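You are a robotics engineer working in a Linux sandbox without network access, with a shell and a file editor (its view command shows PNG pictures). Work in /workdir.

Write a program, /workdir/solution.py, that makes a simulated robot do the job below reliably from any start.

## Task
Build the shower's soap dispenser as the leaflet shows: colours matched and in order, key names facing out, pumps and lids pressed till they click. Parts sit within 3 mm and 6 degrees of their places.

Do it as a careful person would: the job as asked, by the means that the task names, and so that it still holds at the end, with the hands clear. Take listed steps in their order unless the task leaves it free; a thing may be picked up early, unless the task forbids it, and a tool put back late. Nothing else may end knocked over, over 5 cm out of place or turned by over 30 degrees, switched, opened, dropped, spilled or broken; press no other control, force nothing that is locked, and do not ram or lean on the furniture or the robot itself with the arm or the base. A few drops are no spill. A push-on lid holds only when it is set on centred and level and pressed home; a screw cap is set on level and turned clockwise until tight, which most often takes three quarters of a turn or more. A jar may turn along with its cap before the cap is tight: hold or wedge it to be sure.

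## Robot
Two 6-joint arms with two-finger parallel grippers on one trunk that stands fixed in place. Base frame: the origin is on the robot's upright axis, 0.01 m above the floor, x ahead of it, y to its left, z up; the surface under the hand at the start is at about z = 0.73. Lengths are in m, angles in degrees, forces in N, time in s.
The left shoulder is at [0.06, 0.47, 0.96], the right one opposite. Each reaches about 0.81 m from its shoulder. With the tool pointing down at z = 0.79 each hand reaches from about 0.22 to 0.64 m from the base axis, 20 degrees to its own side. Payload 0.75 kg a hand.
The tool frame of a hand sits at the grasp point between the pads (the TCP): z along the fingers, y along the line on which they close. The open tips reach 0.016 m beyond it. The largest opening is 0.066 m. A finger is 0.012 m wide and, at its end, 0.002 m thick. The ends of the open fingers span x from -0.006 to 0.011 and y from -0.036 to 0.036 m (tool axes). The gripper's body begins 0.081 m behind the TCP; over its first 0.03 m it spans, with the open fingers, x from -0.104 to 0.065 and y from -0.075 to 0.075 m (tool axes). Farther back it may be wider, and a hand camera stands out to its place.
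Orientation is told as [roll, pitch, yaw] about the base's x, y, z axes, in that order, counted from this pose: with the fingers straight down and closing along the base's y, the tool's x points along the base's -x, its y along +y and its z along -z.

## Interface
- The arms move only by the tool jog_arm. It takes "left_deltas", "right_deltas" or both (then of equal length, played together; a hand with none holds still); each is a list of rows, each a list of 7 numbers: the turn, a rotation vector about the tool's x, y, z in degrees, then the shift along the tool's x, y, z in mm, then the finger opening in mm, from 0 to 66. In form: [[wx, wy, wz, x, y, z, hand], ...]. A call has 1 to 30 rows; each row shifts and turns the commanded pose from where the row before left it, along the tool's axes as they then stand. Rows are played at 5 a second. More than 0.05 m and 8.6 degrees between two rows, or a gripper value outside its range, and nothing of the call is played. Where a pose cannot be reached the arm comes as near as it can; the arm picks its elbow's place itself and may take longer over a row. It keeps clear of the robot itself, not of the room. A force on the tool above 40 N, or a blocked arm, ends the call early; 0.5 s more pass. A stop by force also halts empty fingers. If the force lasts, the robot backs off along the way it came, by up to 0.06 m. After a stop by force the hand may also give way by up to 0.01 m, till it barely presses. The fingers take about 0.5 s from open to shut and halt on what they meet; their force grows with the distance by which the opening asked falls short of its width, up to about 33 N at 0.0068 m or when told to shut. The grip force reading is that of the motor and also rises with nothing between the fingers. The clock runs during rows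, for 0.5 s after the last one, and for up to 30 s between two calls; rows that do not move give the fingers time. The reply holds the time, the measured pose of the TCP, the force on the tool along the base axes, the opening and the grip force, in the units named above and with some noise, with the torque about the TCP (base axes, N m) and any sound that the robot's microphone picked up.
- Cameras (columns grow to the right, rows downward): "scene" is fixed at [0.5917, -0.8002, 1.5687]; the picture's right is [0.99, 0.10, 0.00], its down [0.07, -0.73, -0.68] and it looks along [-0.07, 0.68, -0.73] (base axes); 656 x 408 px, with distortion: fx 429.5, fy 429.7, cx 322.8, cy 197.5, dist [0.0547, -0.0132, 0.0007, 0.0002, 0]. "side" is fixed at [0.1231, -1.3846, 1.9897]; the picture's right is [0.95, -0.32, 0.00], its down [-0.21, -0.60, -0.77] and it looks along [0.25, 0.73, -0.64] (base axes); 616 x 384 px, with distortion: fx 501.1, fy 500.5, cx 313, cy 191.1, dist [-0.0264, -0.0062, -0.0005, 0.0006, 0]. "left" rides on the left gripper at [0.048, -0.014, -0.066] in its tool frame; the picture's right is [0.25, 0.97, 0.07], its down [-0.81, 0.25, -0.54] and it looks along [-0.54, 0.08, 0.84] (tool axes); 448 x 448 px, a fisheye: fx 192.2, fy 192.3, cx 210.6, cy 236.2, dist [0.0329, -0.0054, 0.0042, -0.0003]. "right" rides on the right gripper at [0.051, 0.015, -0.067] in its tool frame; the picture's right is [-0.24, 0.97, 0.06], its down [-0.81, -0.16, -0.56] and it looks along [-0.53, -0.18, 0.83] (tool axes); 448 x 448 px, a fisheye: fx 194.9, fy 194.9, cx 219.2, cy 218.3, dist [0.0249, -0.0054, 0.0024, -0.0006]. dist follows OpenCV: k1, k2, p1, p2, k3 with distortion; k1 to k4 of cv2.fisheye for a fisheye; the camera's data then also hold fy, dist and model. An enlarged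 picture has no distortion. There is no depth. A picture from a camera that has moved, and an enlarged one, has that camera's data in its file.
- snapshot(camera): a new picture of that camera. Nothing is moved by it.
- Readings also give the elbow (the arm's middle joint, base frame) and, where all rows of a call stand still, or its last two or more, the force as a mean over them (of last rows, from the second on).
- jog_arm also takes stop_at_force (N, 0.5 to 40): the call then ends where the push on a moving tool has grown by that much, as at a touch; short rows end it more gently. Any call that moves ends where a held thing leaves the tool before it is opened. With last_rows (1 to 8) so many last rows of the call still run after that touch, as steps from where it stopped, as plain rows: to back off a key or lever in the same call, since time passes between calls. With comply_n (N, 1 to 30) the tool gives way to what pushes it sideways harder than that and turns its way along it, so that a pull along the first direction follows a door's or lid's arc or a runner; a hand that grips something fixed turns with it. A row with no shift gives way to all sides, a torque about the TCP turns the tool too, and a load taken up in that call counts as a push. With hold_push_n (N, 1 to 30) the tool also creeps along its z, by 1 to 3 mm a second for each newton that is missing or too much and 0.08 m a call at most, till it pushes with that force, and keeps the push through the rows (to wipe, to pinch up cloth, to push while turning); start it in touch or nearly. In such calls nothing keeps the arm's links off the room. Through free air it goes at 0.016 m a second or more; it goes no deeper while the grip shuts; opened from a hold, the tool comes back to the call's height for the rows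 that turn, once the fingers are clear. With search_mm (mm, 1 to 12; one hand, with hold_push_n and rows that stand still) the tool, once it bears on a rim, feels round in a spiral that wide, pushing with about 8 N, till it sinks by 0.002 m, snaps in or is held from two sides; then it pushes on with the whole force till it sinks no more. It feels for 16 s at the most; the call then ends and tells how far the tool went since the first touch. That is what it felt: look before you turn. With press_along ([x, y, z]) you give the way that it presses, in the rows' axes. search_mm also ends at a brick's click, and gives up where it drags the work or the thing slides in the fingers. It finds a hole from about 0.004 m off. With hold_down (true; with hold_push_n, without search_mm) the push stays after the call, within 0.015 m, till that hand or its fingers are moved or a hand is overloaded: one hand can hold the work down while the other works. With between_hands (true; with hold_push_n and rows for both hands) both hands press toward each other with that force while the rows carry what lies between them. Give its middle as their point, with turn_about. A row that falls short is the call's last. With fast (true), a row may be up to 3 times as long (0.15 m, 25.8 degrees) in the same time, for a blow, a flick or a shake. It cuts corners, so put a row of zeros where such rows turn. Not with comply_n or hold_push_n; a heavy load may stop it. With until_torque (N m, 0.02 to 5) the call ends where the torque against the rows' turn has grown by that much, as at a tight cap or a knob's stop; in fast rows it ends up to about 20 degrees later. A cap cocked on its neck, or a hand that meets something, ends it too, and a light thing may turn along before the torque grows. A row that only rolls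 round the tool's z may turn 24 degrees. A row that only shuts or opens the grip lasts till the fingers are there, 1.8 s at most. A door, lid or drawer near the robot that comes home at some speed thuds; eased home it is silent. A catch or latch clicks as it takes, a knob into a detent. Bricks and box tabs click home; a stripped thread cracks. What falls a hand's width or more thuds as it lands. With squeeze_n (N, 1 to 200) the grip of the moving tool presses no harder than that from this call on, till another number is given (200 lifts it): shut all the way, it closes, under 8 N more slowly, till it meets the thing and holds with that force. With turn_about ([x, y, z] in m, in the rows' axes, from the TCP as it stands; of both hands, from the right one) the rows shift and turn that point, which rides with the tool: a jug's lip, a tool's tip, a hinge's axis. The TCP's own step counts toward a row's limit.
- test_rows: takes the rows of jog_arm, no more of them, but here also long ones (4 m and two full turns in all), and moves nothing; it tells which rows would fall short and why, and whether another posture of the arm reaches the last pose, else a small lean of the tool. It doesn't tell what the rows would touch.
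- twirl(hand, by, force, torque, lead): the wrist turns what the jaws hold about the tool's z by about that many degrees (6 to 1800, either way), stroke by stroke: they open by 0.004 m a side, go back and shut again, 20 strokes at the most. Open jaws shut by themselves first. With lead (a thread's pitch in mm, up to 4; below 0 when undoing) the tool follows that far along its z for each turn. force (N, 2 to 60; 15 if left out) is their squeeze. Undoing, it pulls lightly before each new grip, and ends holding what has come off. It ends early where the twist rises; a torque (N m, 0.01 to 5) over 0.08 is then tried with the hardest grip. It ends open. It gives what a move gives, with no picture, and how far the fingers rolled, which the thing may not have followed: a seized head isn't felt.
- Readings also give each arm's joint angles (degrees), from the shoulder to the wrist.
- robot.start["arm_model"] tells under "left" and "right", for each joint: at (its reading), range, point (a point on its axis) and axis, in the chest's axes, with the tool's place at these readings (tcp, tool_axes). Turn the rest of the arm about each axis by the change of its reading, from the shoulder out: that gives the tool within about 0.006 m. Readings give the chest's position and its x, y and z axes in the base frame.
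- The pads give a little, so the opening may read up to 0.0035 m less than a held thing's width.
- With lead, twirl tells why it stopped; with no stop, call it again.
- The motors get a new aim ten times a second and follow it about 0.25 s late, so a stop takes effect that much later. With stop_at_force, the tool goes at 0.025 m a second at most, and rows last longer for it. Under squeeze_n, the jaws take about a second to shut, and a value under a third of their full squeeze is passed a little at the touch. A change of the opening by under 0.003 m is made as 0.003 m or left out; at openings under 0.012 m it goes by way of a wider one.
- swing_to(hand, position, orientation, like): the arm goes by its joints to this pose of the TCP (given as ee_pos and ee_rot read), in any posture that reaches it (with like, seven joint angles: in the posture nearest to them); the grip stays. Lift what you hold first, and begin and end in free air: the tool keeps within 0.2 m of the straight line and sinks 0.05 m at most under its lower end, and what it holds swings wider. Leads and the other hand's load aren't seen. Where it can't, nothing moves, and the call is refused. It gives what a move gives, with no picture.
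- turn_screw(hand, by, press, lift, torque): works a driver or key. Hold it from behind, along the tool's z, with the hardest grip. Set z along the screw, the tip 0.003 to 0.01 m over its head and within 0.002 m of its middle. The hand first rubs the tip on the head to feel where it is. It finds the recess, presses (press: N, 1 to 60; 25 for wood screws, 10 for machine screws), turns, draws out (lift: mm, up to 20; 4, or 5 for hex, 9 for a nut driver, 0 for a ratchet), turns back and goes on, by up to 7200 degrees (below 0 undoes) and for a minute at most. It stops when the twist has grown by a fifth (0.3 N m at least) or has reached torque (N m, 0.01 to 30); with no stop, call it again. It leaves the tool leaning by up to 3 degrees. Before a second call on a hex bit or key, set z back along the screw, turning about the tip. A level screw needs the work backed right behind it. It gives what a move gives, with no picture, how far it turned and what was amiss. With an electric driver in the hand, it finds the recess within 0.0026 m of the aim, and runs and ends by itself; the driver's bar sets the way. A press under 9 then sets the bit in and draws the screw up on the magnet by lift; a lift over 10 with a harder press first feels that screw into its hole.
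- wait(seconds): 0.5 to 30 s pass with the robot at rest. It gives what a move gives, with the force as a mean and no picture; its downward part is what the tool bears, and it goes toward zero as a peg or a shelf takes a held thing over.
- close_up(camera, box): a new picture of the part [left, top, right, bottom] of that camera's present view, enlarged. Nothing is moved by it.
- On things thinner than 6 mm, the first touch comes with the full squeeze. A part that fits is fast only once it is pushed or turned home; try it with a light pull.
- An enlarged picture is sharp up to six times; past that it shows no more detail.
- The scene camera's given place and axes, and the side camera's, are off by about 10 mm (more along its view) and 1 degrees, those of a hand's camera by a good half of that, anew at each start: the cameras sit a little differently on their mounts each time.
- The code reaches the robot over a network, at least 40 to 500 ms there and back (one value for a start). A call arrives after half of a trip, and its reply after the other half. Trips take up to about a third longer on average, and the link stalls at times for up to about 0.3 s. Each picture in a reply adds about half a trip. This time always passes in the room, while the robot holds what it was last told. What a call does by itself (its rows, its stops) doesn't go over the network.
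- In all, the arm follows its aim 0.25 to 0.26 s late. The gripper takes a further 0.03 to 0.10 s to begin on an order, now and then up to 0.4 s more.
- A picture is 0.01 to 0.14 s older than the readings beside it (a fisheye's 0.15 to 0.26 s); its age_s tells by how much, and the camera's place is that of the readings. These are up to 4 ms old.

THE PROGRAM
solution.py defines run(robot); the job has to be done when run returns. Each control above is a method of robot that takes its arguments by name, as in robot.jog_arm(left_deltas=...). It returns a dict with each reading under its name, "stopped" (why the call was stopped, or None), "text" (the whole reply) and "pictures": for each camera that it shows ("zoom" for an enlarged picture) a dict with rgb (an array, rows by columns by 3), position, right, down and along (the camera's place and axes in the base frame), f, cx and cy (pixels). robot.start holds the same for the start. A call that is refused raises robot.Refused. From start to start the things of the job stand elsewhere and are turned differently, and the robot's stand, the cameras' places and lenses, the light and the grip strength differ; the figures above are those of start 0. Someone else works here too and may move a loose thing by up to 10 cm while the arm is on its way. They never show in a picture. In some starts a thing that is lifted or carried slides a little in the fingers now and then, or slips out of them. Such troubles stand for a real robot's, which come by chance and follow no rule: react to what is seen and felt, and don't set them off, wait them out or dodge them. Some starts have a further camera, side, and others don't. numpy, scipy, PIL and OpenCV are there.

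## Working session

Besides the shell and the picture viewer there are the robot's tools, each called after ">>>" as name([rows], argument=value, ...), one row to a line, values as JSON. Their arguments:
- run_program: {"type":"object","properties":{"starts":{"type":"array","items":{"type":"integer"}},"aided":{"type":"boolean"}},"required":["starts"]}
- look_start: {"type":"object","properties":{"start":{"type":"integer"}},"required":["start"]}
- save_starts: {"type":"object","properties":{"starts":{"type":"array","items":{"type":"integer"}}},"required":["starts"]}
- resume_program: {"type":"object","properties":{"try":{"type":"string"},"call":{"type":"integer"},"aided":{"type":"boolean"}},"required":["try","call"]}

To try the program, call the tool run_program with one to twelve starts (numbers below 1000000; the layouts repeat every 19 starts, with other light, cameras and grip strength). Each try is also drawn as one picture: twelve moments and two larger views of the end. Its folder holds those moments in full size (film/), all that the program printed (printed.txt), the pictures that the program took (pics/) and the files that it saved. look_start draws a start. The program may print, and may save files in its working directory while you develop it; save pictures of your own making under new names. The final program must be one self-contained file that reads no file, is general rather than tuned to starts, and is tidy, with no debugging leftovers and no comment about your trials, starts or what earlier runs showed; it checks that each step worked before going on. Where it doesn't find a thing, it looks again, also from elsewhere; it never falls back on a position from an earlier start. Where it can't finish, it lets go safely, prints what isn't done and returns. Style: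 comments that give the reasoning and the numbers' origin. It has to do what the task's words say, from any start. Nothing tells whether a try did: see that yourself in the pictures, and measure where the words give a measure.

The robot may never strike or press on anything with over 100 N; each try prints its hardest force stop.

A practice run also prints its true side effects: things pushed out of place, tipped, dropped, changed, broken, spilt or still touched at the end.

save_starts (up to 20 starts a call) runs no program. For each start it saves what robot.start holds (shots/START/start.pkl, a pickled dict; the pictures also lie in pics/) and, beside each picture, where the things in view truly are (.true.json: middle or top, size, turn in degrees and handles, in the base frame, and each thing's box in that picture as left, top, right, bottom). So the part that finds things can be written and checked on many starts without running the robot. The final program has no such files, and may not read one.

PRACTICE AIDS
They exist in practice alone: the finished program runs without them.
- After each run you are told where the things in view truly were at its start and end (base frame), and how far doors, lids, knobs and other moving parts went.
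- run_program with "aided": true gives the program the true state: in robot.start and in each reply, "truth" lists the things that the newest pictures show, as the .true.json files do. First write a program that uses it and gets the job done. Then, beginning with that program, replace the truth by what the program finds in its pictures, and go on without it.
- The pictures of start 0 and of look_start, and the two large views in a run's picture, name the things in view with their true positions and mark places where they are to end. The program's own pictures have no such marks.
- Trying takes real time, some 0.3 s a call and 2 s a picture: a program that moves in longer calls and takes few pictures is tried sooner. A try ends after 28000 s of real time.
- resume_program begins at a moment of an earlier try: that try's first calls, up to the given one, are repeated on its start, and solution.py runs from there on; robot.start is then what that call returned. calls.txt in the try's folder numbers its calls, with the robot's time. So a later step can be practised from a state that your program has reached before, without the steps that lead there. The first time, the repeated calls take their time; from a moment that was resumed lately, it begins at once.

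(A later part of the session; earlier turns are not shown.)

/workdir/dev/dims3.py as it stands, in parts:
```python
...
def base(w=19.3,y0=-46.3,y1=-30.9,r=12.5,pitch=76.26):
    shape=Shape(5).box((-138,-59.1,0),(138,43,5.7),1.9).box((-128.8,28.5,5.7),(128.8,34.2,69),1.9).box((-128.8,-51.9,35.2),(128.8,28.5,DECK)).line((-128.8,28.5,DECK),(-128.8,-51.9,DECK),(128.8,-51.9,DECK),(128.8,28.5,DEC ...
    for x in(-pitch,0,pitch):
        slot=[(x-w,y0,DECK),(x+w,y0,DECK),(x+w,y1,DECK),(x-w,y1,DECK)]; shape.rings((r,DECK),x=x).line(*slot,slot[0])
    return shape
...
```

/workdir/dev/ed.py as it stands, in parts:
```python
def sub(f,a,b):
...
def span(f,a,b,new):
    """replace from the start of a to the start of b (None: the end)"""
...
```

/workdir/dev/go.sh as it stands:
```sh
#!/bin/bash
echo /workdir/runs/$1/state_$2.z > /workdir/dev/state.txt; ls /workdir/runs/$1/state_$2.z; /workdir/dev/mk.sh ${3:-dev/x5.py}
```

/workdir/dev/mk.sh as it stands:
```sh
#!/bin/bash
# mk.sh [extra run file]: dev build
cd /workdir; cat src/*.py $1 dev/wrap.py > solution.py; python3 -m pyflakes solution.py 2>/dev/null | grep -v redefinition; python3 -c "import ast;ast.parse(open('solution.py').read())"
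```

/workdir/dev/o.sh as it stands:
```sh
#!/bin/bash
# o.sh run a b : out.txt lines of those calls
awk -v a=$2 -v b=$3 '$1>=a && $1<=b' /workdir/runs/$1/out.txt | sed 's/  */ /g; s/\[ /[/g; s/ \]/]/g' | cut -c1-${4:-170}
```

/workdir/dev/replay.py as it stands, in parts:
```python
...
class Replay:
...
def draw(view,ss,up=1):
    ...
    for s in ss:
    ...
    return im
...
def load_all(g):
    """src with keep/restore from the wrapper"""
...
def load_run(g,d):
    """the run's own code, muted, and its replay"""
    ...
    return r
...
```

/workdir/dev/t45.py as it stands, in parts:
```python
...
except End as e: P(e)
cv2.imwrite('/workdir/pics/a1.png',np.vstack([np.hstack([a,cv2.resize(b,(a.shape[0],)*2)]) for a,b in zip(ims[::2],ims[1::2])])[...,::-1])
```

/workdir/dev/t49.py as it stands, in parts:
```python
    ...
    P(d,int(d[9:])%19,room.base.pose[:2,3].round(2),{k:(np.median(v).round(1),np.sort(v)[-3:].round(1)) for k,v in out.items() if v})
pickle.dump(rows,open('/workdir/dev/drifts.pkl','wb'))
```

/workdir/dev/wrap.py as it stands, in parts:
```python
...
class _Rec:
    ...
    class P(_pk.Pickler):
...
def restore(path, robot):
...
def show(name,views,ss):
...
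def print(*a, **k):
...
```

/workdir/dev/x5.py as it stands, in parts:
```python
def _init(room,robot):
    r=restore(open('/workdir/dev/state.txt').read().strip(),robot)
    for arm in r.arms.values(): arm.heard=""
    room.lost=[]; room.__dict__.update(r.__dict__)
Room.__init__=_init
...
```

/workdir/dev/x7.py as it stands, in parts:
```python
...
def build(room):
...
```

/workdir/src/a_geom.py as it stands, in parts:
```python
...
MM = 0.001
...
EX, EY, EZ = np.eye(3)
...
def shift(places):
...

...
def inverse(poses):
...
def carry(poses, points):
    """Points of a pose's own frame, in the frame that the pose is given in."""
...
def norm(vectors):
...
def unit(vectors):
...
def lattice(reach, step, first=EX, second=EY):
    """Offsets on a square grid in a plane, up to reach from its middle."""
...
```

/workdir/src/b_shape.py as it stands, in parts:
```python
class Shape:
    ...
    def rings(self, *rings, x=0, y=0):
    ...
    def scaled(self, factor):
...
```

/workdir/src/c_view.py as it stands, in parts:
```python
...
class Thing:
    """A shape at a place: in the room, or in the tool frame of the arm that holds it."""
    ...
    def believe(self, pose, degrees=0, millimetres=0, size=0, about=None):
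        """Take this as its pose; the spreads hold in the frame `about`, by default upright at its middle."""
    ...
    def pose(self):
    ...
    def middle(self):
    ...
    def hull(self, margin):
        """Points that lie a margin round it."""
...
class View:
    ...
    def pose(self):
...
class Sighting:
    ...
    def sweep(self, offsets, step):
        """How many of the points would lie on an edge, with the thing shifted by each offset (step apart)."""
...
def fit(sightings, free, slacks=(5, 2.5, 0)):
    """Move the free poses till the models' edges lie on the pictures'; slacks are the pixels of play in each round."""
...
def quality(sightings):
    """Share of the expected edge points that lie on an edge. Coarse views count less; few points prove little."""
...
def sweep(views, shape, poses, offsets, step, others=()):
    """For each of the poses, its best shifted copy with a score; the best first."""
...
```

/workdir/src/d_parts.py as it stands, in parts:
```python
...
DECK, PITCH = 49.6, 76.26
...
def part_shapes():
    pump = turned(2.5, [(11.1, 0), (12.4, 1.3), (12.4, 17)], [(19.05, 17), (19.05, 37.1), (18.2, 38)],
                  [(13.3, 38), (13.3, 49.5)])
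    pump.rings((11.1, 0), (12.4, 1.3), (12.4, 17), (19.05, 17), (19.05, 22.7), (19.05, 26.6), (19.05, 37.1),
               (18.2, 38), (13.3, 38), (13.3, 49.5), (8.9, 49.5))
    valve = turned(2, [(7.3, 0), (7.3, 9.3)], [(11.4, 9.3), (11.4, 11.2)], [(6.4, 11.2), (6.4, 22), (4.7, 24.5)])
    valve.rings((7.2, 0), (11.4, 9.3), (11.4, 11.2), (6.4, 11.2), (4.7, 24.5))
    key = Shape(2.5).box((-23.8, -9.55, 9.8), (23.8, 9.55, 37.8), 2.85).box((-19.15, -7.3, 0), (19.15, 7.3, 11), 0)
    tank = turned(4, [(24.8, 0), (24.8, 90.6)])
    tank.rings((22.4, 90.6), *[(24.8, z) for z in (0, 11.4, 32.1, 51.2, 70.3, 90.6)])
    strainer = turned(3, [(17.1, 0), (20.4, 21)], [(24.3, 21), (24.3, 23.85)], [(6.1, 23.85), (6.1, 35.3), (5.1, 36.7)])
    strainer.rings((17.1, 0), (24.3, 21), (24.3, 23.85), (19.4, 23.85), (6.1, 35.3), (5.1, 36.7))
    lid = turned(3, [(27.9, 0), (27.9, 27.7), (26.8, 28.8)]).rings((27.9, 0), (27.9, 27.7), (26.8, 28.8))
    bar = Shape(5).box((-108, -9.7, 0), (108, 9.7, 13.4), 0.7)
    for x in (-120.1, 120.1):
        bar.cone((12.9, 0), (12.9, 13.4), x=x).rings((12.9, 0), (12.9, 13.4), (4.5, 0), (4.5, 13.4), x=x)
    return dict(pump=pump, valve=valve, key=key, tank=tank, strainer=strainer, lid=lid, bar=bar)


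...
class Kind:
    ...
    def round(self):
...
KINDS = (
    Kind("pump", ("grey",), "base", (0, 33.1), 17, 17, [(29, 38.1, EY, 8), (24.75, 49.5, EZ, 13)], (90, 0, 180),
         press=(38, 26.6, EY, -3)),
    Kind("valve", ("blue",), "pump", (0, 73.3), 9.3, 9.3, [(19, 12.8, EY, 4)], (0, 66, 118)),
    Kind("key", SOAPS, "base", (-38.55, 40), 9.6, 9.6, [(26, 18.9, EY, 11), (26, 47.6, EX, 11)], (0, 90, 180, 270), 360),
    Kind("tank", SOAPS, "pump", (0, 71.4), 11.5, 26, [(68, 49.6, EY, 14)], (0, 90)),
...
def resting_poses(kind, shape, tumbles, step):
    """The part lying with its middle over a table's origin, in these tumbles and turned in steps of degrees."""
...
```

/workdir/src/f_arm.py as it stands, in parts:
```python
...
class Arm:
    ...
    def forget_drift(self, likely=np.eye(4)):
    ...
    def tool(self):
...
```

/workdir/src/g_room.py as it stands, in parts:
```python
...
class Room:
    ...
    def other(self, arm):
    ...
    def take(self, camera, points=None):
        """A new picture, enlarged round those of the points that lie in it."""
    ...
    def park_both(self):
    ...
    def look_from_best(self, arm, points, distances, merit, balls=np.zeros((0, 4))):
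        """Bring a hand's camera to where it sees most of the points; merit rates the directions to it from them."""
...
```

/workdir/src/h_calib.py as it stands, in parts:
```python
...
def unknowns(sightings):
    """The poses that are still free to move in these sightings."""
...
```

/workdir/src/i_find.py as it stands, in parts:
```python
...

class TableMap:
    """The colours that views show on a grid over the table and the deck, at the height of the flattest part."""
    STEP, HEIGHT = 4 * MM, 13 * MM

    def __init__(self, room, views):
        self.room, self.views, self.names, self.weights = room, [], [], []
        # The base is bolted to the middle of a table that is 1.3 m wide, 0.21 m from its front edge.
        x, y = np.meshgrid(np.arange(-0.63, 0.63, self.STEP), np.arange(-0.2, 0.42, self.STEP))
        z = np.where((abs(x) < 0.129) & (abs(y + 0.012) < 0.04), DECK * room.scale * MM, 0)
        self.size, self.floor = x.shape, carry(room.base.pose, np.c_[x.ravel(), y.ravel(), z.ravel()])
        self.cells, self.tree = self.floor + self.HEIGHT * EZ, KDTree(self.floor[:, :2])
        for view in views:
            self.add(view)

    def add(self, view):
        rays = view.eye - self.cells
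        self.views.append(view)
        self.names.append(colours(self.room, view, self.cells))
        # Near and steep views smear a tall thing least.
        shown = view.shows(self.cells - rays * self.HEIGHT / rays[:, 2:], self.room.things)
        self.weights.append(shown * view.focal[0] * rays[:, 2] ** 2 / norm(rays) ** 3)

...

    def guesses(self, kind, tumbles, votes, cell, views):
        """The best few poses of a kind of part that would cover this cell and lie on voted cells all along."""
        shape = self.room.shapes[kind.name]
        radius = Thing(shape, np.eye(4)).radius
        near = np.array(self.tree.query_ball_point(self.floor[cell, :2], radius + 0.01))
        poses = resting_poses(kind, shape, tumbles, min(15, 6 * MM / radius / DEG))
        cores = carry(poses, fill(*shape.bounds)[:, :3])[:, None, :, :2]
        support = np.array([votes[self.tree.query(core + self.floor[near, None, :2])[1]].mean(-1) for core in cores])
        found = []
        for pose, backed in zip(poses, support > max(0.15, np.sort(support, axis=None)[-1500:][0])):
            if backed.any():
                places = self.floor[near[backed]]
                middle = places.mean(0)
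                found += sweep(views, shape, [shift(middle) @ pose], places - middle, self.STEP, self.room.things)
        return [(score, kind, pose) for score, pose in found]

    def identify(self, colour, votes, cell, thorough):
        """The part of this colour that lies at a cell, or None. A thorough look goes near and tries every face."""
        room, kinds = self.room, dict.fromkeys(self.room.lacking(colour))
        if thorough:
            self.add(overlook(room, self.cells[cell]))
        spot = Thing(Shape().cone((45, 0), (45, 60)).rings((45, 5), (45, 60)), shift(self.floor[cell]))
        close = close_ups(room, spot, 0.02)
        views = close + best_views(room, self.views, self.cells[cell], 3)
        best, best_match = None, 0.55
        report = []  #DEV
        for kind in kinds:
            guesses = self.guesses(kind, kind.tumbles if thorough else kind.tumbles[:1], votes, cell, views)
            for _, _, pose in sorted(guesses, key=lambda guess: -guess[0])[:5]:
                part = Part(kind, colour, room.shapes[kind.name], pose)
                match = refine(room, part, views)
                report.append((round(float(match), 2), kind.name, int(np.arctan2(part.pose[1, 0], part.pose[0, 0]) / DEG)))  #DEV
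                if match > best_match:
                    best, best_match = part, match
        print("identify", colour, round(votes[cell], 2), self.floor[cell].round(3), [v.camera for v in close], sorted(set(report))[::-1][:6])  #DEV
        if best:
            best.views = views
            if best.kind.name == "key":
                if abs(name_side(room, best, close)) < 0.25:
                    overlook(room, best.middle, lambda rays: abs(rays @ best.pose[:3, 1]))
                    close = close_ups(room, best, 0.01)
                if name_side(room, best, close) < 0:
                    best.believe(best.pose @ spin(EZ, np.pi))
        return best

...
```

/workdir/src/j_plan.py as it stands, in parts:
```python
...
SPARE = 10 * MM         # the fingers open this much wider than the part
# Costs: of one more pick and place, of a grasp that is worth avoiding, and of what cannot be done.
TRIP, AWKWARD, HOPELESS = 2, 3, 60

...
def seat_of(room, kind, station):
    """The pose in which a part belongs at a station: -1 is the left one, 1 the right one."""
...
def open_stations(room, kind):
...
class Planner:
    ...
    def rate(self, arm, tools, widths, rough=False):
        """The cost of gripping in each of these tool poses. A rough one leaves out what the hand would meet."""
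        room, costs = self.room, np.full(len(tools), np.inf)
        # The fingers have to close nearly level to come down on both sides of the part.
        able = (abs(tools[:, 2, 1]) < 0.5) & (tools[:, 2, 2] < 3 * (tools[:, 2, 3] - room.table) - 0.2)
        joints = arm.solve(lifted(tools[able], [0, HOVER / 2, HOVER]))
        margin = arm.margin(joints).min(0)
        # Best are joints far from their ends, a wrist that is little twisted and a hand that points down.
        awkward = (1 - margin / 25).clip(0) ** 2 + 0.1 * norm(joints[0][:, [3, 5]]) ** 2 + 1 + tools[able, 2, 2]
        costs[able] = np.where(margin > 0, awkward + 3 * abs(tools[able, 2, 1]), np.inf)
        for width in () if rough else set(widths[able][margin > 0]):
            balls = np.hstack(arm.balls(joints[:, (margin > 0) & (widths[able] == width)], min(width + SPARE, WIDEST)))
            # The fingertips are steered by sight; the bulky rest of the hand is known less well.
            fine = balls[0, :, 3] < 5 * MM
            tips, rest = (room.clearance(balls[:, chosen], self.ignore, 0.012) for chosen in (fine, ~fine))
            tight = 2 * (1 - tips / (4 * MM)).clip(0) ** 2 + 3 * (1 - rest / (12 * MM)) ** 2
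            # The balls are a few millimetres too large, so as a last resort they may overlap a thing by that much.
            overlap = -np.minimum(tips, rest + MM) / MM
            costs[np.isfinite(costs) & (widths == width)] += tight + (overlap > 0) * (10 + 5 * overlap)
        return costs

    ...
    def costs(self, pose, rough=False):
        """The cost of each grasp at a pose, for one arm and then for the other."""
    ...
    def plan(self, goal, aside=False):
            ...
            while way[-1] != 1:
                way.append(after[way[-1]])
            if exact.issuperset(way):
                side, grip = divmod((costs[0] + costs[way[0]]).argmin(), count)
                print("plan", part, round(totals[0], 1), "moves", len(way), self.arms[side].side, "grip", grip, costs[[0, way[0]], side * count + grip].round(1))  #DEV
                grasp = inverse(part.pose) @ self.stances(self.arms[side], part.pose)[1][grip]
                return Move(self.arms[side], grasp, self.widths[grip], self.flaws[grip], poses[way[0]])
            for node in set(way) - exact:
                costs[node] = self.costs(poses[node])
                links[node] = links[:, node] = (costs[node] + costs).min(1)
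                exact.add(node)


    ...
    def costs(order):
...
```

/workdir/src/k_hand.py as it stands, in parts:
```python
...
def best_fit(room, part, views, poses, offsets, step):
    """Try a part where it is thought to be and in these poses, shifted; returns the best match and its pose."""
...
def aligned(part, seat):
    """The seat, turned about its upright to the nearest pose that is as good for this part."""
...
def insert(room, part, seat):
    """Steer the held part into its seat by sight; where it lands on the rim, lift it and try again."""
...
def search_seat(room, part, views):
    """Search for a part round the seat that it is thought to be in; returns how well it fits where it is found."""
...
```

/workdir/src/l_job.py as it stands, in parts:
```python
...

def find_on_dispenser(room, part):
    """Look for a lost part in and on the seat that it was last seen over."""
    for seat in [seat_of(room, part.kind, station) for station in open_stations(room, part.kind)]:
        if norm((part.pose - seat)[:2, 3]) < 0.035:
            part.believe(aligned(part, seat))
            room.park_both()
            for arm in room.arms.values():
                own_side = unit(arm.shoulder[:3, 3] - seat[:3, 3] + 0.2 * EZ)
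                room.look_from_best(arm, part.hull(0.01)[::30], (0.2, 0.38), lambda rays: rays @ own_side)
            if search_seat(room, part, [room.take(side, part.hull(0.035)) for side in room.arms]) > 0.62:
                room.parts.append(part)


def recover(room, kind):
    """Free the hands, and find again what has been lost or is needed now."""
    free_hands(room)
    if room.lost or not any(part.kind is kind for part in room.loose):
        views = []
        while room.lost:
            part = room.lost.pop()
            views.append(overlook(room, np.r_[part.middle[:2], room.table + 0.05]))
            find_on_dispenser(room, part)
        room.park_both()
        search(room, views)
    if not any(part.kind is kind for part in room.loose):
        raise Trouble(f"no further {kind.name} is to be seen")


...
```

```bash
cd /workdir && cat > dev/t51.py <<'E'
# t51.py run: at each look, how much better a far shift of the view would fit the surroundings
from replay import *
import re
d=sys.argv[1]
r=load_run(globals(),d)
n0=min(int(re.findall(r'state_(\d+)',f)[0]) for f in glob.glob(f'/workdir/runs/{d}/state_*.z'))
for _ in range(n0): next(r.it)
room=restore(f'/workdir/runs/{d}/state_{n0}.z',r); _room=room
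def look(room, arms, part, seat):
    for arm in arms:
        arm.forget_drift(arm.drift.pose)
    points = np.vstack([part.hull(0.012), Thing(part.shape, seat).hull(0.025)])
    views = [room.take(arm.side, points) for arm in arms]
    built=[room.base] + [other for other in room.parts if other.seated and other is not part]
    o=[]
    for v in views:
        offsets=lattice(0.02,MM,*v.pose[:3,:2].T); ss=room.sightings([v],built)
        sc=sum(s.sweep(offsets,MM) for s in ss)+np.zeros(len(offsets)); N=sum(len(s.points) for s in ss)
        o.append((v.camera[0],N,round(sc.max()),round(sc[norm(offsets)<2.5*MM].max()),round(norm(offsets[sc.argmax()])/MM,1)))
    sightings = room.sightings(views, [part])
    around = room.sightings(views, built)
    fit(sightings + around, unknowns(sightings + around), (10, 5, 2.5, 0))
    for v,e in zip(views,o): P(r.n,*e,round(quality([s for s in around if s.view is v]),2),flush=True)
    return views, quality(sightings)
try: build(room)
except (End,Trouble) as e: P(e)
E
cd dev; (for d in 030_start126 029_start111; do python3 t51.py $d > /tmp/t51_$d.txt; done) & (for d in 028_start107 029_start116; do python3 t51.py $d > /tmp/t51_$d.txt; done); wait; for f in /tmp/t51_*; do echo $f $(wc -l < $f) $(tail -1 $f); awk '$6>2.4' $f; done
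```

```text
/tmp/t51_028_start107.txt 42 diverged at 564: jog_arm None vs close_up left
187 r 233 174 174 2.8 0.94
327 r 104 79 74 2.8 0.81
396 r 406 250 95 7.8 0.21
402 r 400 211 94 6.1 0.25
424 r 387 169 125 5.4 0.88
520 r 288 167 60 8.1 0.18
523 r 302 180 96 5.7 0.28
549 r 302 189 102 4.5 0.87
diverged at 564: jog_arm None vs close_up left
/tmp/t51_029_start111.txt 114 1077 r 1177 696 696 0.0 0.83
240 r 115 84 79 3.0 0.86
/tmp/t51_029_start116.txt 116 1150 r 1105 643 643 0.0 0.81
369 r 504 294 278 3.6 0.81
817 r 608 406 403 2.8 0.84
853 r 417 303 284 3.2 0.85
888 r 463 353 340 3.2 0.91
/tmp/t51_030_start126.txt 34 diverged at 690: jog_arm None vs close_up left
357 l 31 24 22 3.2 0.51
357 r 315 227 220 2.8 0.94
414 r 106 85 36 6.7 0.33
419 r 48 33 19 5.0 0.37
439 r 81 40 38 6.1 0.48
471 r 119 89 84 3.2 0.85
553 r 363 242 212 3.0 0.9
666 r 611 434 337 4.5 0.85
diverged at 690: jog_arm None vs close_up left
```

```bash
cd /workdir && cp -r src dev/src_bak2 && cat > /tmp/e1.py <<'E'
import sys; sys.path.insert(0,'/workdir/dev')
from ed import *
# models
sub('src/d_parts.py','tank.rings((22.4, 90.6), *[','tank.rings((13.6, 0), (22.4, 90.6), *[')
sub('src/d_parts.py','.rings((27.9, 0), (27.9, 27.7), (26.8, 28.8))','.rings((25.2, 0), (27.9, 0), (27.9, 27.7), (26.8, 28.8))')
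# table map
span('src/i_find.py','class TableMap:','    def add(self, view):','''class TableMap:
    """The colours that views show on a grid over the table, at the height of the flattest part."""
    STEP, HEIGHT = 4 * MM, 13 * MM

    def __init__(self, room, views):
        self.room, self.views, self.names, self.weights = room, [], [], []
        # The base is bolted to the middle of a table that is 1.3 m wide, 0.21 m from its front edge.
        x, y = np.meshgrid(np.arange(-0.63, 0.63, self.STEP), np.arange(-0.224, 0.42, self.STEP))
        self.size, self.floor = x.shape, carry(room.base.pose, np.c_[x.ravel(), y.ravel(), np.zeros(x.size)])
        self.cells, self.tree = self.floor + self.HEIGHT * EZ, KDTree(self.floor[:, :2])
        for view in views:
            self.add(view)

''')
sub('src/i_find.py','def guesses(self, kind, tumbles, votes, cell, views):','def guesses(self, kind, tumble, votes, cell, views):')
sub('src/i_find.py','resting_poses(kind, shape, tumbles, min(15','resting_poses(kind, shape, [tumble], min(15')
sub('src/i_find.py','        return [(score, kind, pose) for score, pose in found]','        return [pose for _, pose in sorted(found, key=lambda entry: -entry[0])[:5]]')
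sub('src/i_find.py','''        for kind in kinds:
            guesses = self.guesses(kind, kind.tumbles if thorough else kind.tumbles[:1], votes, cell, views)
            for _, _, pose in sorted(guesses, key=lambda guess: -guess[0])[:5]:
''','''        for kind, tumble in [(kind, tumble) for kind in kinds for tumble in kind.tumbles[:None if thorough else 1]]:
            for pose in self.guesses(kind, tumble, votes, cell, views):
''')
sub('src/i_find.py','kind.name, int(np.arctan2','kind.name, tumble, int(np.arctan2')
# drift
span('src/k_hand.py','def look(room, arms, part, seat):','    fit(sightings + around','''def catch_drift(room, arm, view, things):
    """At full stretch an arm may be farther off than a fit catches; search across its view for where things show."""
    offsets = lattice(0.02, MM, *view.pose[:3, :2].T)
    scores = sum((sighting.sweep(offsets, MM) for sighting in room.sightings([view], things)), np.zeros(len(offsets)))
    if scores.max() > 1.2 * scores[norm(offsets) < 2.5 * MM].max() + 5:
        print("caught drift", arm.side, (offsets[scores.argmax()] / MM).round(1), scores.max(), scores[norm(offsets) < 2.5 * MM].max())  #DEV
        arm.drift.prior = arm.drift.pose = arm.drift.pose @ shift(-offsets[scores.argmax()] @ arm.tool[:3, :3])


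def look(room, arms, part, seat):
    """Fit a part near its seat, and the arms' drift, to new pictures that show it with the dispenser."""
    points = np.vstack([part.hull(0.012), Thing(part.shape, seat).hull(0.025)])
    built, views = [room.base] + [other for other in room.parts if other.seated and other is not part], []
    for arm in arms:
        arm.forget_drift(arm.drift.pose)
        views.append(room.take(arm.side, points))
        catch_drift(room, arm, views[-1], built)
    sightings, around = room.sightings(views, [part]), room.sightings(views, built)
''')
# deck
span('src/l_job.py','def find_on_dispenser(room, part):','def recover(','''def search_deck(room, part, x):
    """Search the deck for a part, round that distance from its middle; returns how well it fits where it is found."""
    spots = lattice(0.08, 0.025) + [x, -0.012, DECK * room.scale * MM]
    spots = shift(spots[(abs(spots[:, 0]) < 0.13) & (abs(spots[:, 1] + 0.012) < 0.04)])
    poses = room.base.pose @ spots[:, None] @ resting_poses(part.kind, part.shape, part.kind.tumbles, 15)
    poses = poses.reshape(-1, 4, 4)
    views = [room.take(side, carry(poses, 1.5 * part.shape.bounds).reshape(-1, 3)) for side in room.arms]
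    match, pose = best_fit(room, part, views, poses, lattice(0.018, 2 * MM), 2 * MM)
    part.believe(pose)
    return match


def find_on_dispenser(room, part):
    """Look for a part that was lost over the dispenser: in and on the nearest seat, and on the deck."""
    x, y, _ = carry(inverse(room.base.pose), part.middle)
    if abs(x) < 0.14 and abs(y) < 0.06:
        seats = [seat_of(room, part.kind, station) for station in open_stations(room, part.kind)]
        part.believe(aligned(part, min(seats, key=lambda seat: norm((part.pose - seat)[:2, 3]))))
        room.park_both()
        for arm in room.arms.values():
            own_side = unit(arm.shoulder[:3, 3] - part.middle + 0.2 * EZ)
            room.look_from_best(arm, part.hull(0.01)[::30], (0.2, 0.38), lambda rays: rays @ own_side)
        views = [room.take(side, part.hull(0.035)) for side in room.arms]
        if search_seat(room, part, views) > 0.62 or search_deck(room, part, x) > 0.62:
            room.parts.append(part)


''')
# stopovers
sub('src/j_plan.py','''# Costs: of one more pick and place, of a grasp that is worth avoiding, and of what cannot be done.
TRIP, AWKWARD, HOPELESS = 2, 3, 60''','''# Costs: of one more pick and place, of a grasp that is worth avoiding, of one that may graze, and of what cannot be done.
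TRIP, AWKWARD, GRAZING, HOPELESS = 2, 3, 10, 60''')
sub('src/j_plan.py','(overlap > 0) * (10 + 5 * overlap)','(overlap > 0) * (GRAZING + 5 * overlap)')
sub('src/j_plan.py','''                costs[node] = self.costs(poses[node])
''','''                costs[node] = self.costs(poses[node])
                costs[node, costs[node] > GRAZING] = HOPELESS
''')
E
python3 /tmp/e1.py; dev/mk.sh; grep -h " plan " runs/02[89]*/out.txt runs/030*/out.txt | awk '$7>1' | awk '{print}' | sed 's/[][]//g' | awk '$NF>4' | head -30; cat dev/st.py
```

```text
1328 plan purple lid 13.9 moves 2 right grip 38 0.9 7.2
1344 plan purple lid 11.5 moves 2 right grip 36 0.  5.4
1835 plan purple lid 43.3 moves 2 right grip 36  0.  38.9
from replay import *
import time
load_all(globals())
class R:
    def snapshot(s,camera): return s.start
    def close_up(s,camera,box): return dict(pictures=dict(zoom=s.start['pictures'][camera]))
def run_dir(st): return sorted(glob.glob(f'/workdir/runs/02[0-2]_start{st}'))[-1]
def seen(st):
    f=sorted(glob.glob(f'/workdir/runs/02[01]_start{st}/state_*v.z'))[-1]; d=os.path.dirname(f); n=int(f.split('_')[-1][:-3])
    r=Pool(d,n-3,n+50); room,views=restore(f,r); room.order=None; return room,views
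def surveyed(st):
    f=sorted(f for f in glob.glob(f'/workdir/runs/02[0-2]_start{st}/state_*.z') if f[-3]!='v')[-1]
    return restore(f,R())
```

```bash
cd /workdir && cat > dev/t52.py <<'E'
# t52.py run state kind: replay recover() with the present source
from replay import *
load_all(globals())
for d,n0,kind in zip(sys.argv[1::3],map(int,sys.argv[2::3]),sys.argv[3::3]):
    _rec=r=Replay('/workdir/runs/'+d); os.chdir('/tmp')
    for _ in range(n0): next(r.it)
    room=restore(f'/workdir/runs/{d}/state_{n0}.z',r); room.shapes={k:s.scaled(room.scale) for k,s in part_shapes().items()}
    P('==',d,n0)
    try: recover(room,next(k for k in KINDS if k.name==kind))
    except (End,Trouble) as e: P(e)
    p=room.parts[-1]; P(p,p.middle.round(3),p.pose[:3,2].round(2))
    for t in r.truth or []:
        if norm(np.subtract(t['centre'],p.middle))<.03: P(t)
E
cd dev; python3 t52.py 030_start120 1154 lid 030_start120 1463 lid 030_start121 1086 strainer & python3 t52.py 030_start123 1227 lid 030_start127 841 tank > /tmp/o2; wait; cat /tmp/o2
```

```text
== 030_start120 1154
identify purple 0.97 [0.381 0.083 0.735] ['left', 'side'] [(0.88, 'lid', 0, 0), (0.7, 'lid', 180, 0), (0.2, 'lid', 90, -62), (0.2, 'lid', 90, -143), (0.19, 'lid', 90, -73), (0.19, 'lid', 90, -74)]
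purple lid [0.383 0.085 0.749] [-0.01  0.    1.  ]
{'name': 'purple tank lid', 'centre': [0.379, 0.084, 0.753], 'size': [0.054, 0.054, 0.028], 'yaw': -58.0, 'tilt': 0, 'foot_top_z': [0.739, 0.767]}
== 030_start120 1463
identify purple 0.98 [ 0.539 -0.22   0.735] ['right', 'scene'] [(0.93, 'lid', 0, 0), (0.73, 'lid', 180, 0), (0.42, 'lid', 90, -23), (0.42, 'lid', 90, -24), (0.37, 'lid', 90, 158), (0.36, 'lid', 90, 155)]
purple lid [ 0.538 -0.221  0.75 ] [-0.01  0.    1.  ]
{'name': 'purple tank lid', 'centre': [0.534, -0.222, 0.753], 'size': [0.054, 0.054, 0.028], 'yaw': 58.0, 'tilt': 0, 'foot_top_z': [0.739, 0.767]}
== 030_start121 1086
identify grey 0.77 [ 0.59  -0.141  0.744] ['right', 'side'] [(0.85, 'strainer', 0, 0), (0.69, 'strainer', 146, 140), (0.69, 'strainer', 146, 125), (0.68, 'strainer', 146, 131), (0.67, 'strainer', 146, 124), (0.64, 'strainer', 146, 120)]
grey strainer [ 0.585 -0.148  0.762] [-0.01 -0.    1.  ]
{'name': 'filling strainer', 'centre': [0.58, -0.152, 0.764], 'size': [0.048, 0.048, 0.036], 'yaw': -21.0, 'tilt': 0, 'foot_top_z': [0.746, 0.782]}
== 030_start123 1227
identify purple 0.98 [ 0.365 -0.518  0.736] ['right', 'scene'] [(0.9, 'lid', 0, 0), (0.66, 'lid', 180, 0), (0.26, 'lid', 90, 34), (0.24, 'lid', 90, 29), (0.23, 'lid', 90, 38), (0.2, 'lid', 90, 42)]
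purple lid [ 0.364 -0.516  0.751] [-0.02 -0.02  1.  ]
{'name': 'purple tank lid', 'centre': [0.363, -0.517, 0.752], 'size': [0.056, 0.056, 0.029], 'yaw': -120.0, 'tilt': 0, 'foot_top_z': [0.738, 0.767]}
== 030_start127 841
identify orange 0.97 [0.322 0.476 0.74 ] ['left', 'scene'] [(0.51, 'tank', 90, -73), (0.43, 'tank', 90, -73), (0.42, 'tank', 90, 106), (0.38, 'tank', 90, 106), (0.21, 'tank', 0, 0)]
diverged at 863: close_up left vs swing_to None
blue valve [0.487 0.3   0.828] [-0.01 -0.01  1.  ]
{'name': 'soap pump', 'centre': [0.484, 0.301, 0.802], 'size': [0.039, 0.039, 0.051], 'yaw': -143.0, 'tilt': 0, 'foot_top_z': [0.776, 0.827]}
```

```bash
cd /workdir && cat > dev/t53.py <<'E'
from replay import *
load_all(globals())
d,n0,kind=sys.argv[1],int(sys.argv[2]),sys.argv[3]
_rec=r=Replay('/workdir/runs/'+d); os.chdir('/tmp')
for _ in range(n0): next(r.it)
room=restore(f'/workdir/runs/{d}/state_{n0}.z',r); room.shapes={k:s.scaled(room.scale) for k,s in part_shapes().items()}
_refine=refine; best=[]
def refine(room,part,views):
    p0=part.middle; m=_refine(room,part,views); P(round(m,2),p0.round(3),part.middle.round(3),part.pose[:3,2].round(2)); best.append((m,part,views,r.truth)); return m
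try: recover(room,next(k for k in KINDS if k.name==kind))
except (End,Trouble) as e: P(e)
m,p,views,tr=max(best,key=lambda b:b[0])
for t in tr:
    if norm(np.subtract(t['centre'],p.middle))<.04: P(t)
ss=room.sightings(views,[p])
cv2.imwrite('/workdir/pics/a1.png',np.hstack([cv2.resize(draw(v,ss,2),(v.rgb.shape[1]*500//v.rgb.shape[0],500),interpolation=cv2.INTER_AREA) for v in views[:3]])[...,::-1])
E
cd dev; python3 t53.py 030_start127 841 tank
```

```text
0.21 [0.285 0.462 0.787] [0.285 0.461 0.786] [-0.  0.  1.]
0.51 [0.318 0.472 0.766] [0.317 0.471 0.765] [-0.96 -0.28 -0.01]
0.43 [0.313 0.468 0.766] [0.315 0.47  0.765] [-0.96 -0.29 -0.  ]
0.38 [0.318 0.472 0.766] [0.319 0.471 0.765] [0.96 0.28 0.  ]
0.42 [0.326 0.471 0.766] [0.324 0.473 0.766] [0.96 0.28 0.  ]
0.51 [0.317 0.468 0.766] [0.317 0.471 0.765] [-0.96 -0.28 -0.01]
identify orange 0.97 [0.322 0.476 0.74 ] ['left', 'scene'] [(0.51, 'tank', 90, -73), (0.43, 'tank', 90, -73), (0.42, 'tank', 90, 106), (0.38, 'tank', 90, 106), (0.21, 'tank', 0, 0)]
diverged at 863: close_up left vs swing_to None
{'name': 'orange soap tank', 'centre': [0.296, 0.464, 0.768], 'size': [0.051, 0.051, 0.093], 'yaw': 109.0, 'tilt': 91, 'foot_top_z': [0.737, 0.799]}
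```

View /workdir/pics/a1.png

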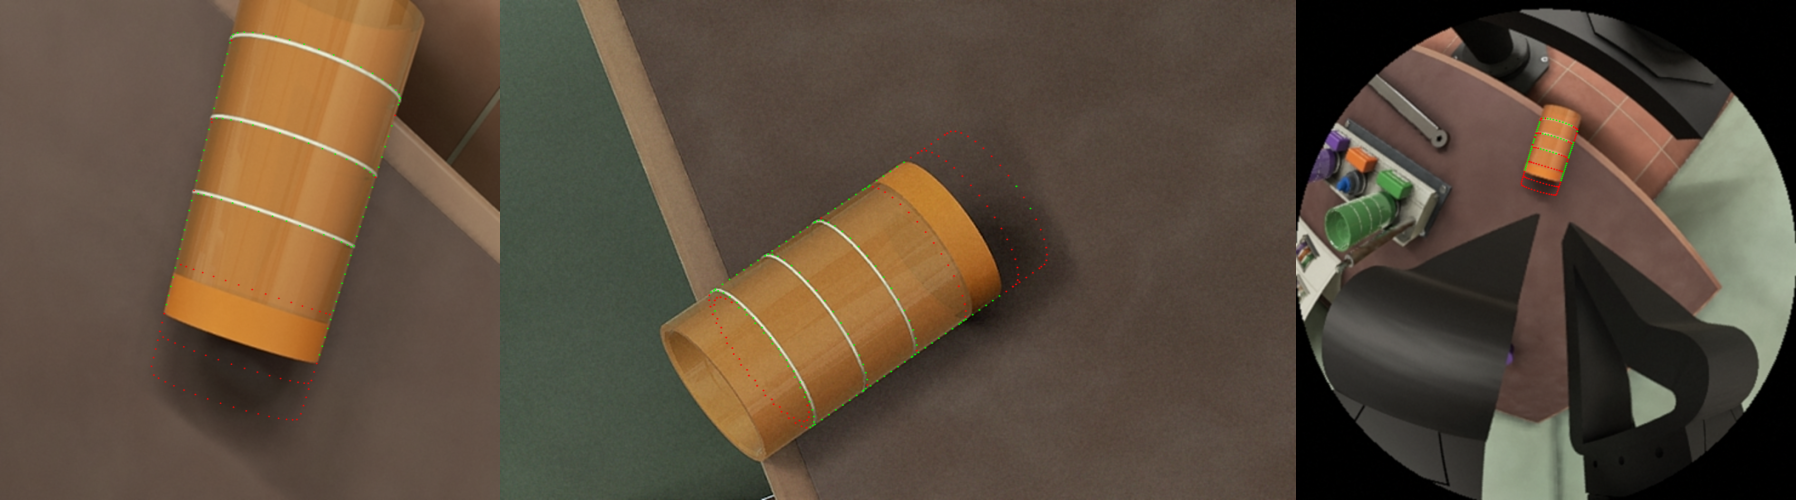

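```bash
cd /workdir && sed -i 's/\[-1500:\]\[0\]/[-4000:][0]/' src/i_find.py && cd dev && time python3 t53.py 030_start127 841 tank
```

```text
0.21 [0.285 0.462 0.787] [0.285 0.461 0.786] [-0.  0.  1.]
0.78 [0.297 0.465 0.766] [0.298 0.465 0.766] [-0.96 -0.28 -0.01]
0.78 [0.297 0.465 0.766] [0.298 0.465 0.766] [-0.96 -0.28 -0.01]
0.78 [0.297 0.465 0.766] [0.298 0.465 0.766] [-0.96 -0.28 -0.01]
0.54 [0.297 0.465 0.766] [0.299 0.465 0.765] [0.96 0.28 0.  ]
0.54 [0.297 0.465 0.766] [0.299 0.465 0.765] [0.96 0.28 0.  ]
identify orange 0.97 [0.322 0.476 0.74 ] ['left', 'scene'] [(0.78, 'tank', 90, -73), (0.54, 'tank', 90, 106), (0.21, 'tank', 0, 0)]
{'name': 'orange soap tank', 'centre': [0.296, 0.464, 0.768], 'size': [0.051, 0.051, 0.093], 'yaw': 109.0, 'tilt': 91, 'foot_top_z': [0.737, 0.799]}
real	0m3.381s
user	0m3.282s
sys	0m0.104s
```

```bash
cd /workdir && cat dev/x6.py; sed -i 's/room.lost=\[\]; room.__dict__.update(r.__dict__)/room.lost=[]; room.__dict__.update(r.__dict__); room.shapes={k:s.scaled(room.scale) for k,s in part_shapes().items()}/' dev/x5.py dev/x6.py; dev/go.sh 030_start125 551 dev/x6.py; sed -n 548,553p runs/030_start125/calls.txt | cut -c1-150
```

```text
def _init(room,robot):
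    r=restore(open('/workdir/dev/state.txt').read().strip(),robot)
    for arm in r.arms.values(): arm.heard=""
    room.lost=[]; room.__dict__.update(r.__dict__)
Room.__init__=_init
def survey(room): pass
_fit_next=fit_next
def fit_next(room,kind):
    _fit_next(room,kind); keep(room,room.robot); raise room.robot.Refused("test over")
/workdir/runs/030_start125/state_551.z
548 1182.8 s jog_arm
549 1186.5 s jog_arm
550 1187.4 s swing_to
551 1189.2 s wait
552 1191.0 s wait
553 1192.7 s jog_arm
```

>>> resume_program(try="030_start125", call=551, aided=true)

```text
start 125: the program ran to its end; ended at 1381 s after 94 calls; force stops 0; side effects: none; picture: runs/031_start125/film.png
truly, at the start (base frame, m): check valve middle [0.473, -0.017, 0.753], turned 161.0 degrees; green push key middle [0.47, 0.687, 0.759], turned -66.0 degrees; green soap tank middle [0.632, 0.697, 0.786], turned -68.0 degrees; filling strainer middle [0.344, 0.202, 0.759], turned 113.0 degrees; check valve middle [0.384, 0.077, 0.753], turned 89.0 degrees; orange push key middle [0.522, 0.465, 0.759], turned -150.0 degrees; orange soap tank middle [0.252, 0.672, 0.786], turned 151.0 degrees; filling strainer middle [0.36, -0.272, 0.759], turned 48.0 degrees; check valve middle [0.29, -0.163, 0.753], turned 86.0 degrees; purple push key middle [0.62, 0.057, 0.759], turned -150.0 degrees; purple soap tank middle [0.638, 0.452, 0.786], turned 48.0 degrees; filling strainer middle [0.45, 0.548, 0.759], turned -117.0 degrees; lock bar middle [0.6, 0.27, 0.747], turned 104.0 degrees; soap pump middle [0.35, 0.116, 0.759], turned 33.0 degrees; green tank lid middle [0.349, 0.46, 0.755], turned 87.0 degrees; soap pump middle [0.589, 0.612, 0.759], turned -55.0 degrees
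truly, at the end (base frame, m): check valve middle [0.455, 0.264, 0.826], turned 130.0 degrees; green push key middle [0.47, 0.687, 0.759], turned -66.0 degrees; green soap tank middle [0.632, 0.697, 0.786], turned -68.0 degrees; filling strainer middle [0.344, 0.202, 0.759], turned 113.0 degrees; check valve middle [0.384, 0.077, 0.753], turned 89.0 degrees; orange push key middle [0.522, 0.465, 0.759], turned -150.0 degrees; orange soap tank middle [0.252, 0.672, 0.786], turned 151.0 degrees; filling strainer middle [0.36, -0.272, 0.759], turned 48.0 degrees; check valve middle [0.458, 0.187, 0.826], turned 98.0 degrees; purple push key middle [0.62, 0.057, 0.759], turned -150.0 degrees; purple soap tank middle [0.638, 0.452, 0.786], turned 48.0 degrees; filling strainer middle [0.45, 0.548, 0.759], turned -117.0 degrees; lock bar middle [0.6, 0.27, 0.747], turned 104.0 degrees; soap pump middle [0.452, 0.34, 0.798], turned -149.0 degrees; green tank lid middle [0.349, 0.46, 0.755], turned 87.0 degrees; soap pump middle [0.455, 0.264, 0.798], turned -146.0 degrees
Not done, since test over. Steps left: valve, key, tank, strainer, lid, bar.
calls 645 wall 131 in calls 115 cpu 16 clock 1381 MB 210
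```

```bash
cd /workdir && dev/o.sh 031_start125 0 700 170 | grep -v lower | head -30; dev/go.sh 030_start124 258 dev/x6.py
```

```text
567 best fit blue valve [0.16 0.26 0.31 0.29 0.3 0.27 0.27] [2.3 9.9 1.6 7.1 -8.2 13.1]
569 best fit blue valve [0.27 0.72 0.5 0.51 0.4 0.46 0.45] [-7.2 -7.8 56.5 0.1 38.3 -37.3]
574 plan blue valve 7.5 moves 2 left grip 36 [2.8 0.8]
577 blue valve found [0.1 -0.1 -0. -0. 0.1 1.2] 0.85
586 grip [0.4 -0.5 0.9] [-0.3 -0.3 0.2 0.6 0.9 1.] -5.7
589 best fit blue valve [0.75 0.78 0.74 0.76 0.73 0.73 0.78] [3.4 0.3 -11.9 -0.4 1.4 -1.8]
589 plan blue valve 4.6 moves 2 left grip 36 [0. 0.6]
595 best fit blue valve [0.85 0.82 0.81 0.83 0.84 0.85 0.82] [1.4 1.4 -1.4 -0.2 1.1 0.4]
602 plan blue valve 2.0 moves 1 left grip 0 [0. 0.]
608 blue valve found [-0. 0.1 -0. -0.3 0. 0.4] 0.88
612 grip [0.1 -0.5 0.8] [0. -0.2 0. -0.4 -0.9 0.7] -1.5
620 look [-0.3 -3.3 -0. 0.4 -1.2 45.2] moved [3.1 -1.4 0.1 -0.5 0.6 1.6] [0.78, 0.59] 0.92
623 look [-0.9 4. 0. -0.5 0.9 11.9] moved [0. 1.2 0. -0.7 0.4 1.8] [0.85, 0.78] 0.92
631 over [-0.1 0.3 -0. -0.8 0.7 10.5]
640 look [-0. 0.3 0. -0.1 0.3 0.1] moved [0.3 0. 0. 0.3 0. 0.1] [0.85, 0.75] 0.91
640 sits blue valve [-0. 0.3 0. -0.1 0.3 0.1]
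640 Not done, since test over. Steps left: valve, key, tank, strainer, lid, bar.
645 calls 645 wall 131 in calls 115 cpu 16 clock 1381 MB 210
/workdir/runs/030_start124/state_258.z
```

>>> resume_program(try="030_start124", call=258, aided=true)

```text
start 124: the program ran to its end; ended at 846 s after 112 calls; force stops 0; side effects: none; picture: runs/032_start124/film.png
truly, at the start (base frame, m): check valve middle [0.579, 0.067, 0.748], turned -127.0 degrees; green push key middle [0.689, 0.678, 0.754], turned -6.0 degrees; green soap tank middle [0.631, 0.348, 0.781], turned -104.0 degrees; filling strainer middle [0.641, 0.262, 0.754], turned -105.0 degrees; check valve middle [0.417, 0.045, 0.748], turned 90.0 degrees; orange push key middle [0.436, 0.39, 0.754], turned -122.0 degrees; orange soap tank middle [0.425, 0.701, 0.781], turned 13.0 degrees; filling strainer middle [0.352, 0.431, 0.754], turned -33.0 degrees; check valve middle [0.305, 0.041, 0.748], turned -17.0 degrees; purple push key middle [0.568, 0.687, 0.754], turned 15.0 degrees; purple soap tank middle [0.53, 0.52, 0.781], turned -12.0 degrees; filling strainer middle [0.482, 0.016, 0.754], turned -36.0 degrees; lock bar middle [0.352, 0.246, 0.742], turned -96.0 degrees; soap pump middle [0.468, -0.091, 0.754], turned -57.0 degrees; green tank lid middle [0.448, 0.53, 0.75], turned 76.0 degrees; soap pump middle [0.612, 0.129, 0.754], turned -103.0 degrees
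truly, at the end (base frame, m): check valve middle [0.579, 0.067, 0.748], turned -127.0 degrees; green push key middle [0.689, 0.678, 0.754], turned -6.0 degrees; green soap tank middle [0.631, 0.348, 0.781], turned -104.0 degrees; filling strainer middle [0.641, 0.262, 0.754], turned -105.0 degrees; check valve middle [0.417, 0.045, 0.748], turned 90.0 degrees; orange push key middle [0.436, 0.39, 0.754], turned -122.0 degrees; orange soap tank middle [0.425, 0.701, 0.781], turned 13.0 degrees; filling strainer middle [0.352, 0.431, 0.754], turned -33.0 degrees; check valve middle [0.305, 0.041, 0.748], turned -17.0 degrees; purple push key middle [0.568, 0.687, 0.754], turned 15.0 degrees; purple soap tank middle [0.53, 0.52, 0.781], turned -12.0 degrees; filling strainer middle [0.482, 0.016, 0.754], turned -36.0 degrees; lock bar middle [0.352, 0.246, 0.742], turned -96.0 degrees; soap pump middle [0.483, 0.225, 0.793], turned 112.0 degrees; green tank lid middle [0.448, 0.53, 0.75], turned 76.0 degrees; soap pump middle [0.612, 0.129, 0.754], turned -103.0 degrees
Not done, since test over. Steps left: pump, valve, key, tank, strainer, lid, bar.
calls 370 wall 137 in calls 124 cpu 13 clock 846 MB 198
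```

```bash
cd /workdir && dev/o.sh 032_start124 0 700 170 | grep -v -E "lower|press" | head -30; dev/go.sh 030_start127 841 dev/x6.py
```

```text
276 best fit grey pump [0.3 0.36 0.35 0.36 0.33 0.33 0.32] [-12.5 -20.8 0.4 19.2 -6.3 6.4]
278 best fit grey pump [0.36 0.75 0.74 0.73 0.74 0.46 0.44] [85.1 69.9 72.1 -33.7 -0.5 37.]
283 plan grey pump 8.8 moves 2 left grip 9 [1.6 0.1]
290 grey pump found [-0.2 0.2 0. 0.3 0.7 0.3] 0.86
295 grip [0.1 -0.1 1.2] [-0.1 -0.1 0.1 0.3 -0.5 1.2] -1.4
303 best fit grey pump [0.88 0.9 0.89 0.9 0.88 0.91 0.89] [1. -0.4 -7.8 0. 0.6 0.3]
310 plan grey pump 4.2 moves 1 left grip 31 [0.5 1.7]
317 grey pump found [-1. -0. -0. 0.6 -0.3 1.4] 0.87
321 grip [-0.7 -0.5 0.2] [0. 0. 0. -0.7 -0.8 0.2] -1.7
333 look [1.3 0.5 -0. -0.9 1.2 43.6] moved [0.3 1. -0.3 0.2 0.1 0.8] [0.88, 0.8] 0.93
338 look [-0.1 -0.1 -0. 1.2 0.4 19.6] moved [0.5 1. -0.2 0.3 0.1 0.7] [0.88, 0.79] 0.92
342 over [0.1 0.1 0. -0.2 -0.3 18.7]
351 over [0. -0.2 -0.1 0.3 -0.6 17.7]
358 TEXT heard: snap
364 look [0.4 0.4 -0. -0.3 0.4 -0.] moved [-0.5 0.2 0. -0.2 -0.2 -0.] [0.85, 0.84] 0.92
364 sits grey pump [0.4 0.4 -0. -0.3 0.4 -0.]
364 Not done, since test over. Steps left: pump, valve, key, tank, strainer, lid, bar.
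370 calls 370 wall 137 in calls 124 cpu 13 clock 846 MB 198
/workdir/runs/030_start127/state_841.z
```

>>> resume_program(try="030_start127", call=841, aided=true)

```text
start 127: the program ran to its end; ended at 1934 s after 66 calls; force stops 0; side effects: none; picture: runs/033_start127/film.png
truly, at the start (base frame, m): check valve middle [0.562, 0.359, 0.756], turned 14.0 degrees; green push key middle [0.678, 0.34, 0.762], turned 110.0 degrees; green soap tank middle [0.603, 0.274, 0.789], turned 96.0 degrees; filling strainer middle [0.57, -0.209, 0.762], turned 119.0 degrees; check valve middle [0.431, -0.06, 0.756], turned 25.0 degrees; orange push key middle [0.322, -0.181, 0.762], turned 77.0 degrees; orange soap tank middle [0.39, 0.496, 0.789], turned 37.0 degrees; filling strainer middle [0.612, 0.18, 0.762], turned -84.0 degrees; check valve middle [0.547, -0.099, 0.756], turned 150.0 degrees; purple push key middle [0.357, 0.695, 0.762], turned 148.0 degrees; purple soap tank middle [0.546, 0.441, 0.789], turned 55.0 degrees; filling strainer middle [0.621, 0.553, 0.762], turned 45.0 degrees; lock bar middle [0.342, 0.195, 0.75], turned 77.0 degrees; soap pump middle [0.356, -0.109, 0.762], turned -92.0 degrees; green tank lid middle [0.72, 0.487, 0.758], turned 168.0 degrees; soap pump middle [0.583, 0.052, 0.762], turned 90.0 degrees
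truly, at the end (base frame, m): check valve middle [0.479, 0.223, 0.83], turned -57.0 degrees; green push key middle [0.444, 0.303, 0.804], turned -94.0 degrees; green soap tank middle [0.484, 0.301, 0.862], turned 43.0 degrees; filling strainer middle [0.57, -0.209, 0.762], turned 119.0 degrees; orange push key middle [0.439, 0.225, 0.804], turned -94.0 degrees; orange soap tank middle [0.479, 0.222, 0.862], turned -170.0 degrees; filling strainer middle [0.612, 0.18, 0.762], turned -84.0 degrees; purple push key middle [0.434, 0.147, 0.804], turned -94.0 degrees; purple soap tank middle [0.474, 0.144, 0.862], turned -9.0 degrees; filling strainer middle [0.621, 0.553, 0.762], turned 45.0 degrees; lock bar middle [0.342, 0.195, 0.75], turned 77.0 degrees; soap pump middle [0.484, 0.301, 0.802], turned -143.0 degrees; green tank lid middle [0.72, 0.487, 0.758], turned 168.0 degrees; soap pump middle [0.479, 0.223, 0.802], turned 179.0 degrees; orange tank lid middle [0.462, 0.018, 0.758], turned -38.0 degrees; soap pump middle [0.474, 0.144, 0.802], turned -49.0 degrees
Not done, since test over. Steps left: strainer, lid, bar.
calls 907 wall 92 in calls 85 cpu 9 clock 1934 MB 193
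```

```bash
cd /workdir && dev/o.sh 033_start127 0 2000 170 | grep -v -E "lower|press" | head -30; dev/go.sh 030_start126 1221 dev/x6.py
```

```text
859 identify orange 0.97 [0.322 0.476 0.74] ['left', 'scene'] [(0.78, 'tank', 90, -73), (0.56, 'tank', 90, 106), (0.23, 'tank', 0, 0)]
859 plan orange tank 4.2 moves 1 left grip 9 [0.3 1.9]
865 orange tank found [0.5 -0.1 0. 0.4 2.2 -0.7] 0.86
871 grip [0.5 -0.4 1.1] [0.3 -0.4 -0.4 0.8 -0.5 1.3] -2.6
883 look [-0.9 0.1 0. 2.8 -0.4 44.2] moved [0.1 1. -0.1 -0. 0.3 -0.3] [0.87, 0.75] 0.86
886 look [-0.1 0.3 -0. 0.1 0.4 30.6] moved [0.1 1. -0.1 -0.1 0.3 -0.3] [0.87, 0.8] 0.86
893 over [0.5 -0.2 -0.1 0.2 0.2 12.4]
901 look [-0.1 0.2 0. -0.4 0.2 -0.] moved [-0.2 -0. 0. -0.3 -0.3 -0.] [0.91, 0.76] 0.89
901 sits orange tank [-0.1 0.2 0. -0.4 0.2 -0.]
901 Not done, since test over. Steps left: strainer, lid, bar.
907 calls 907 wall 92 in calls 85 cpu 9 clock 1934 MB 193
/workdir/runs/030_start126/state_1221.z
```

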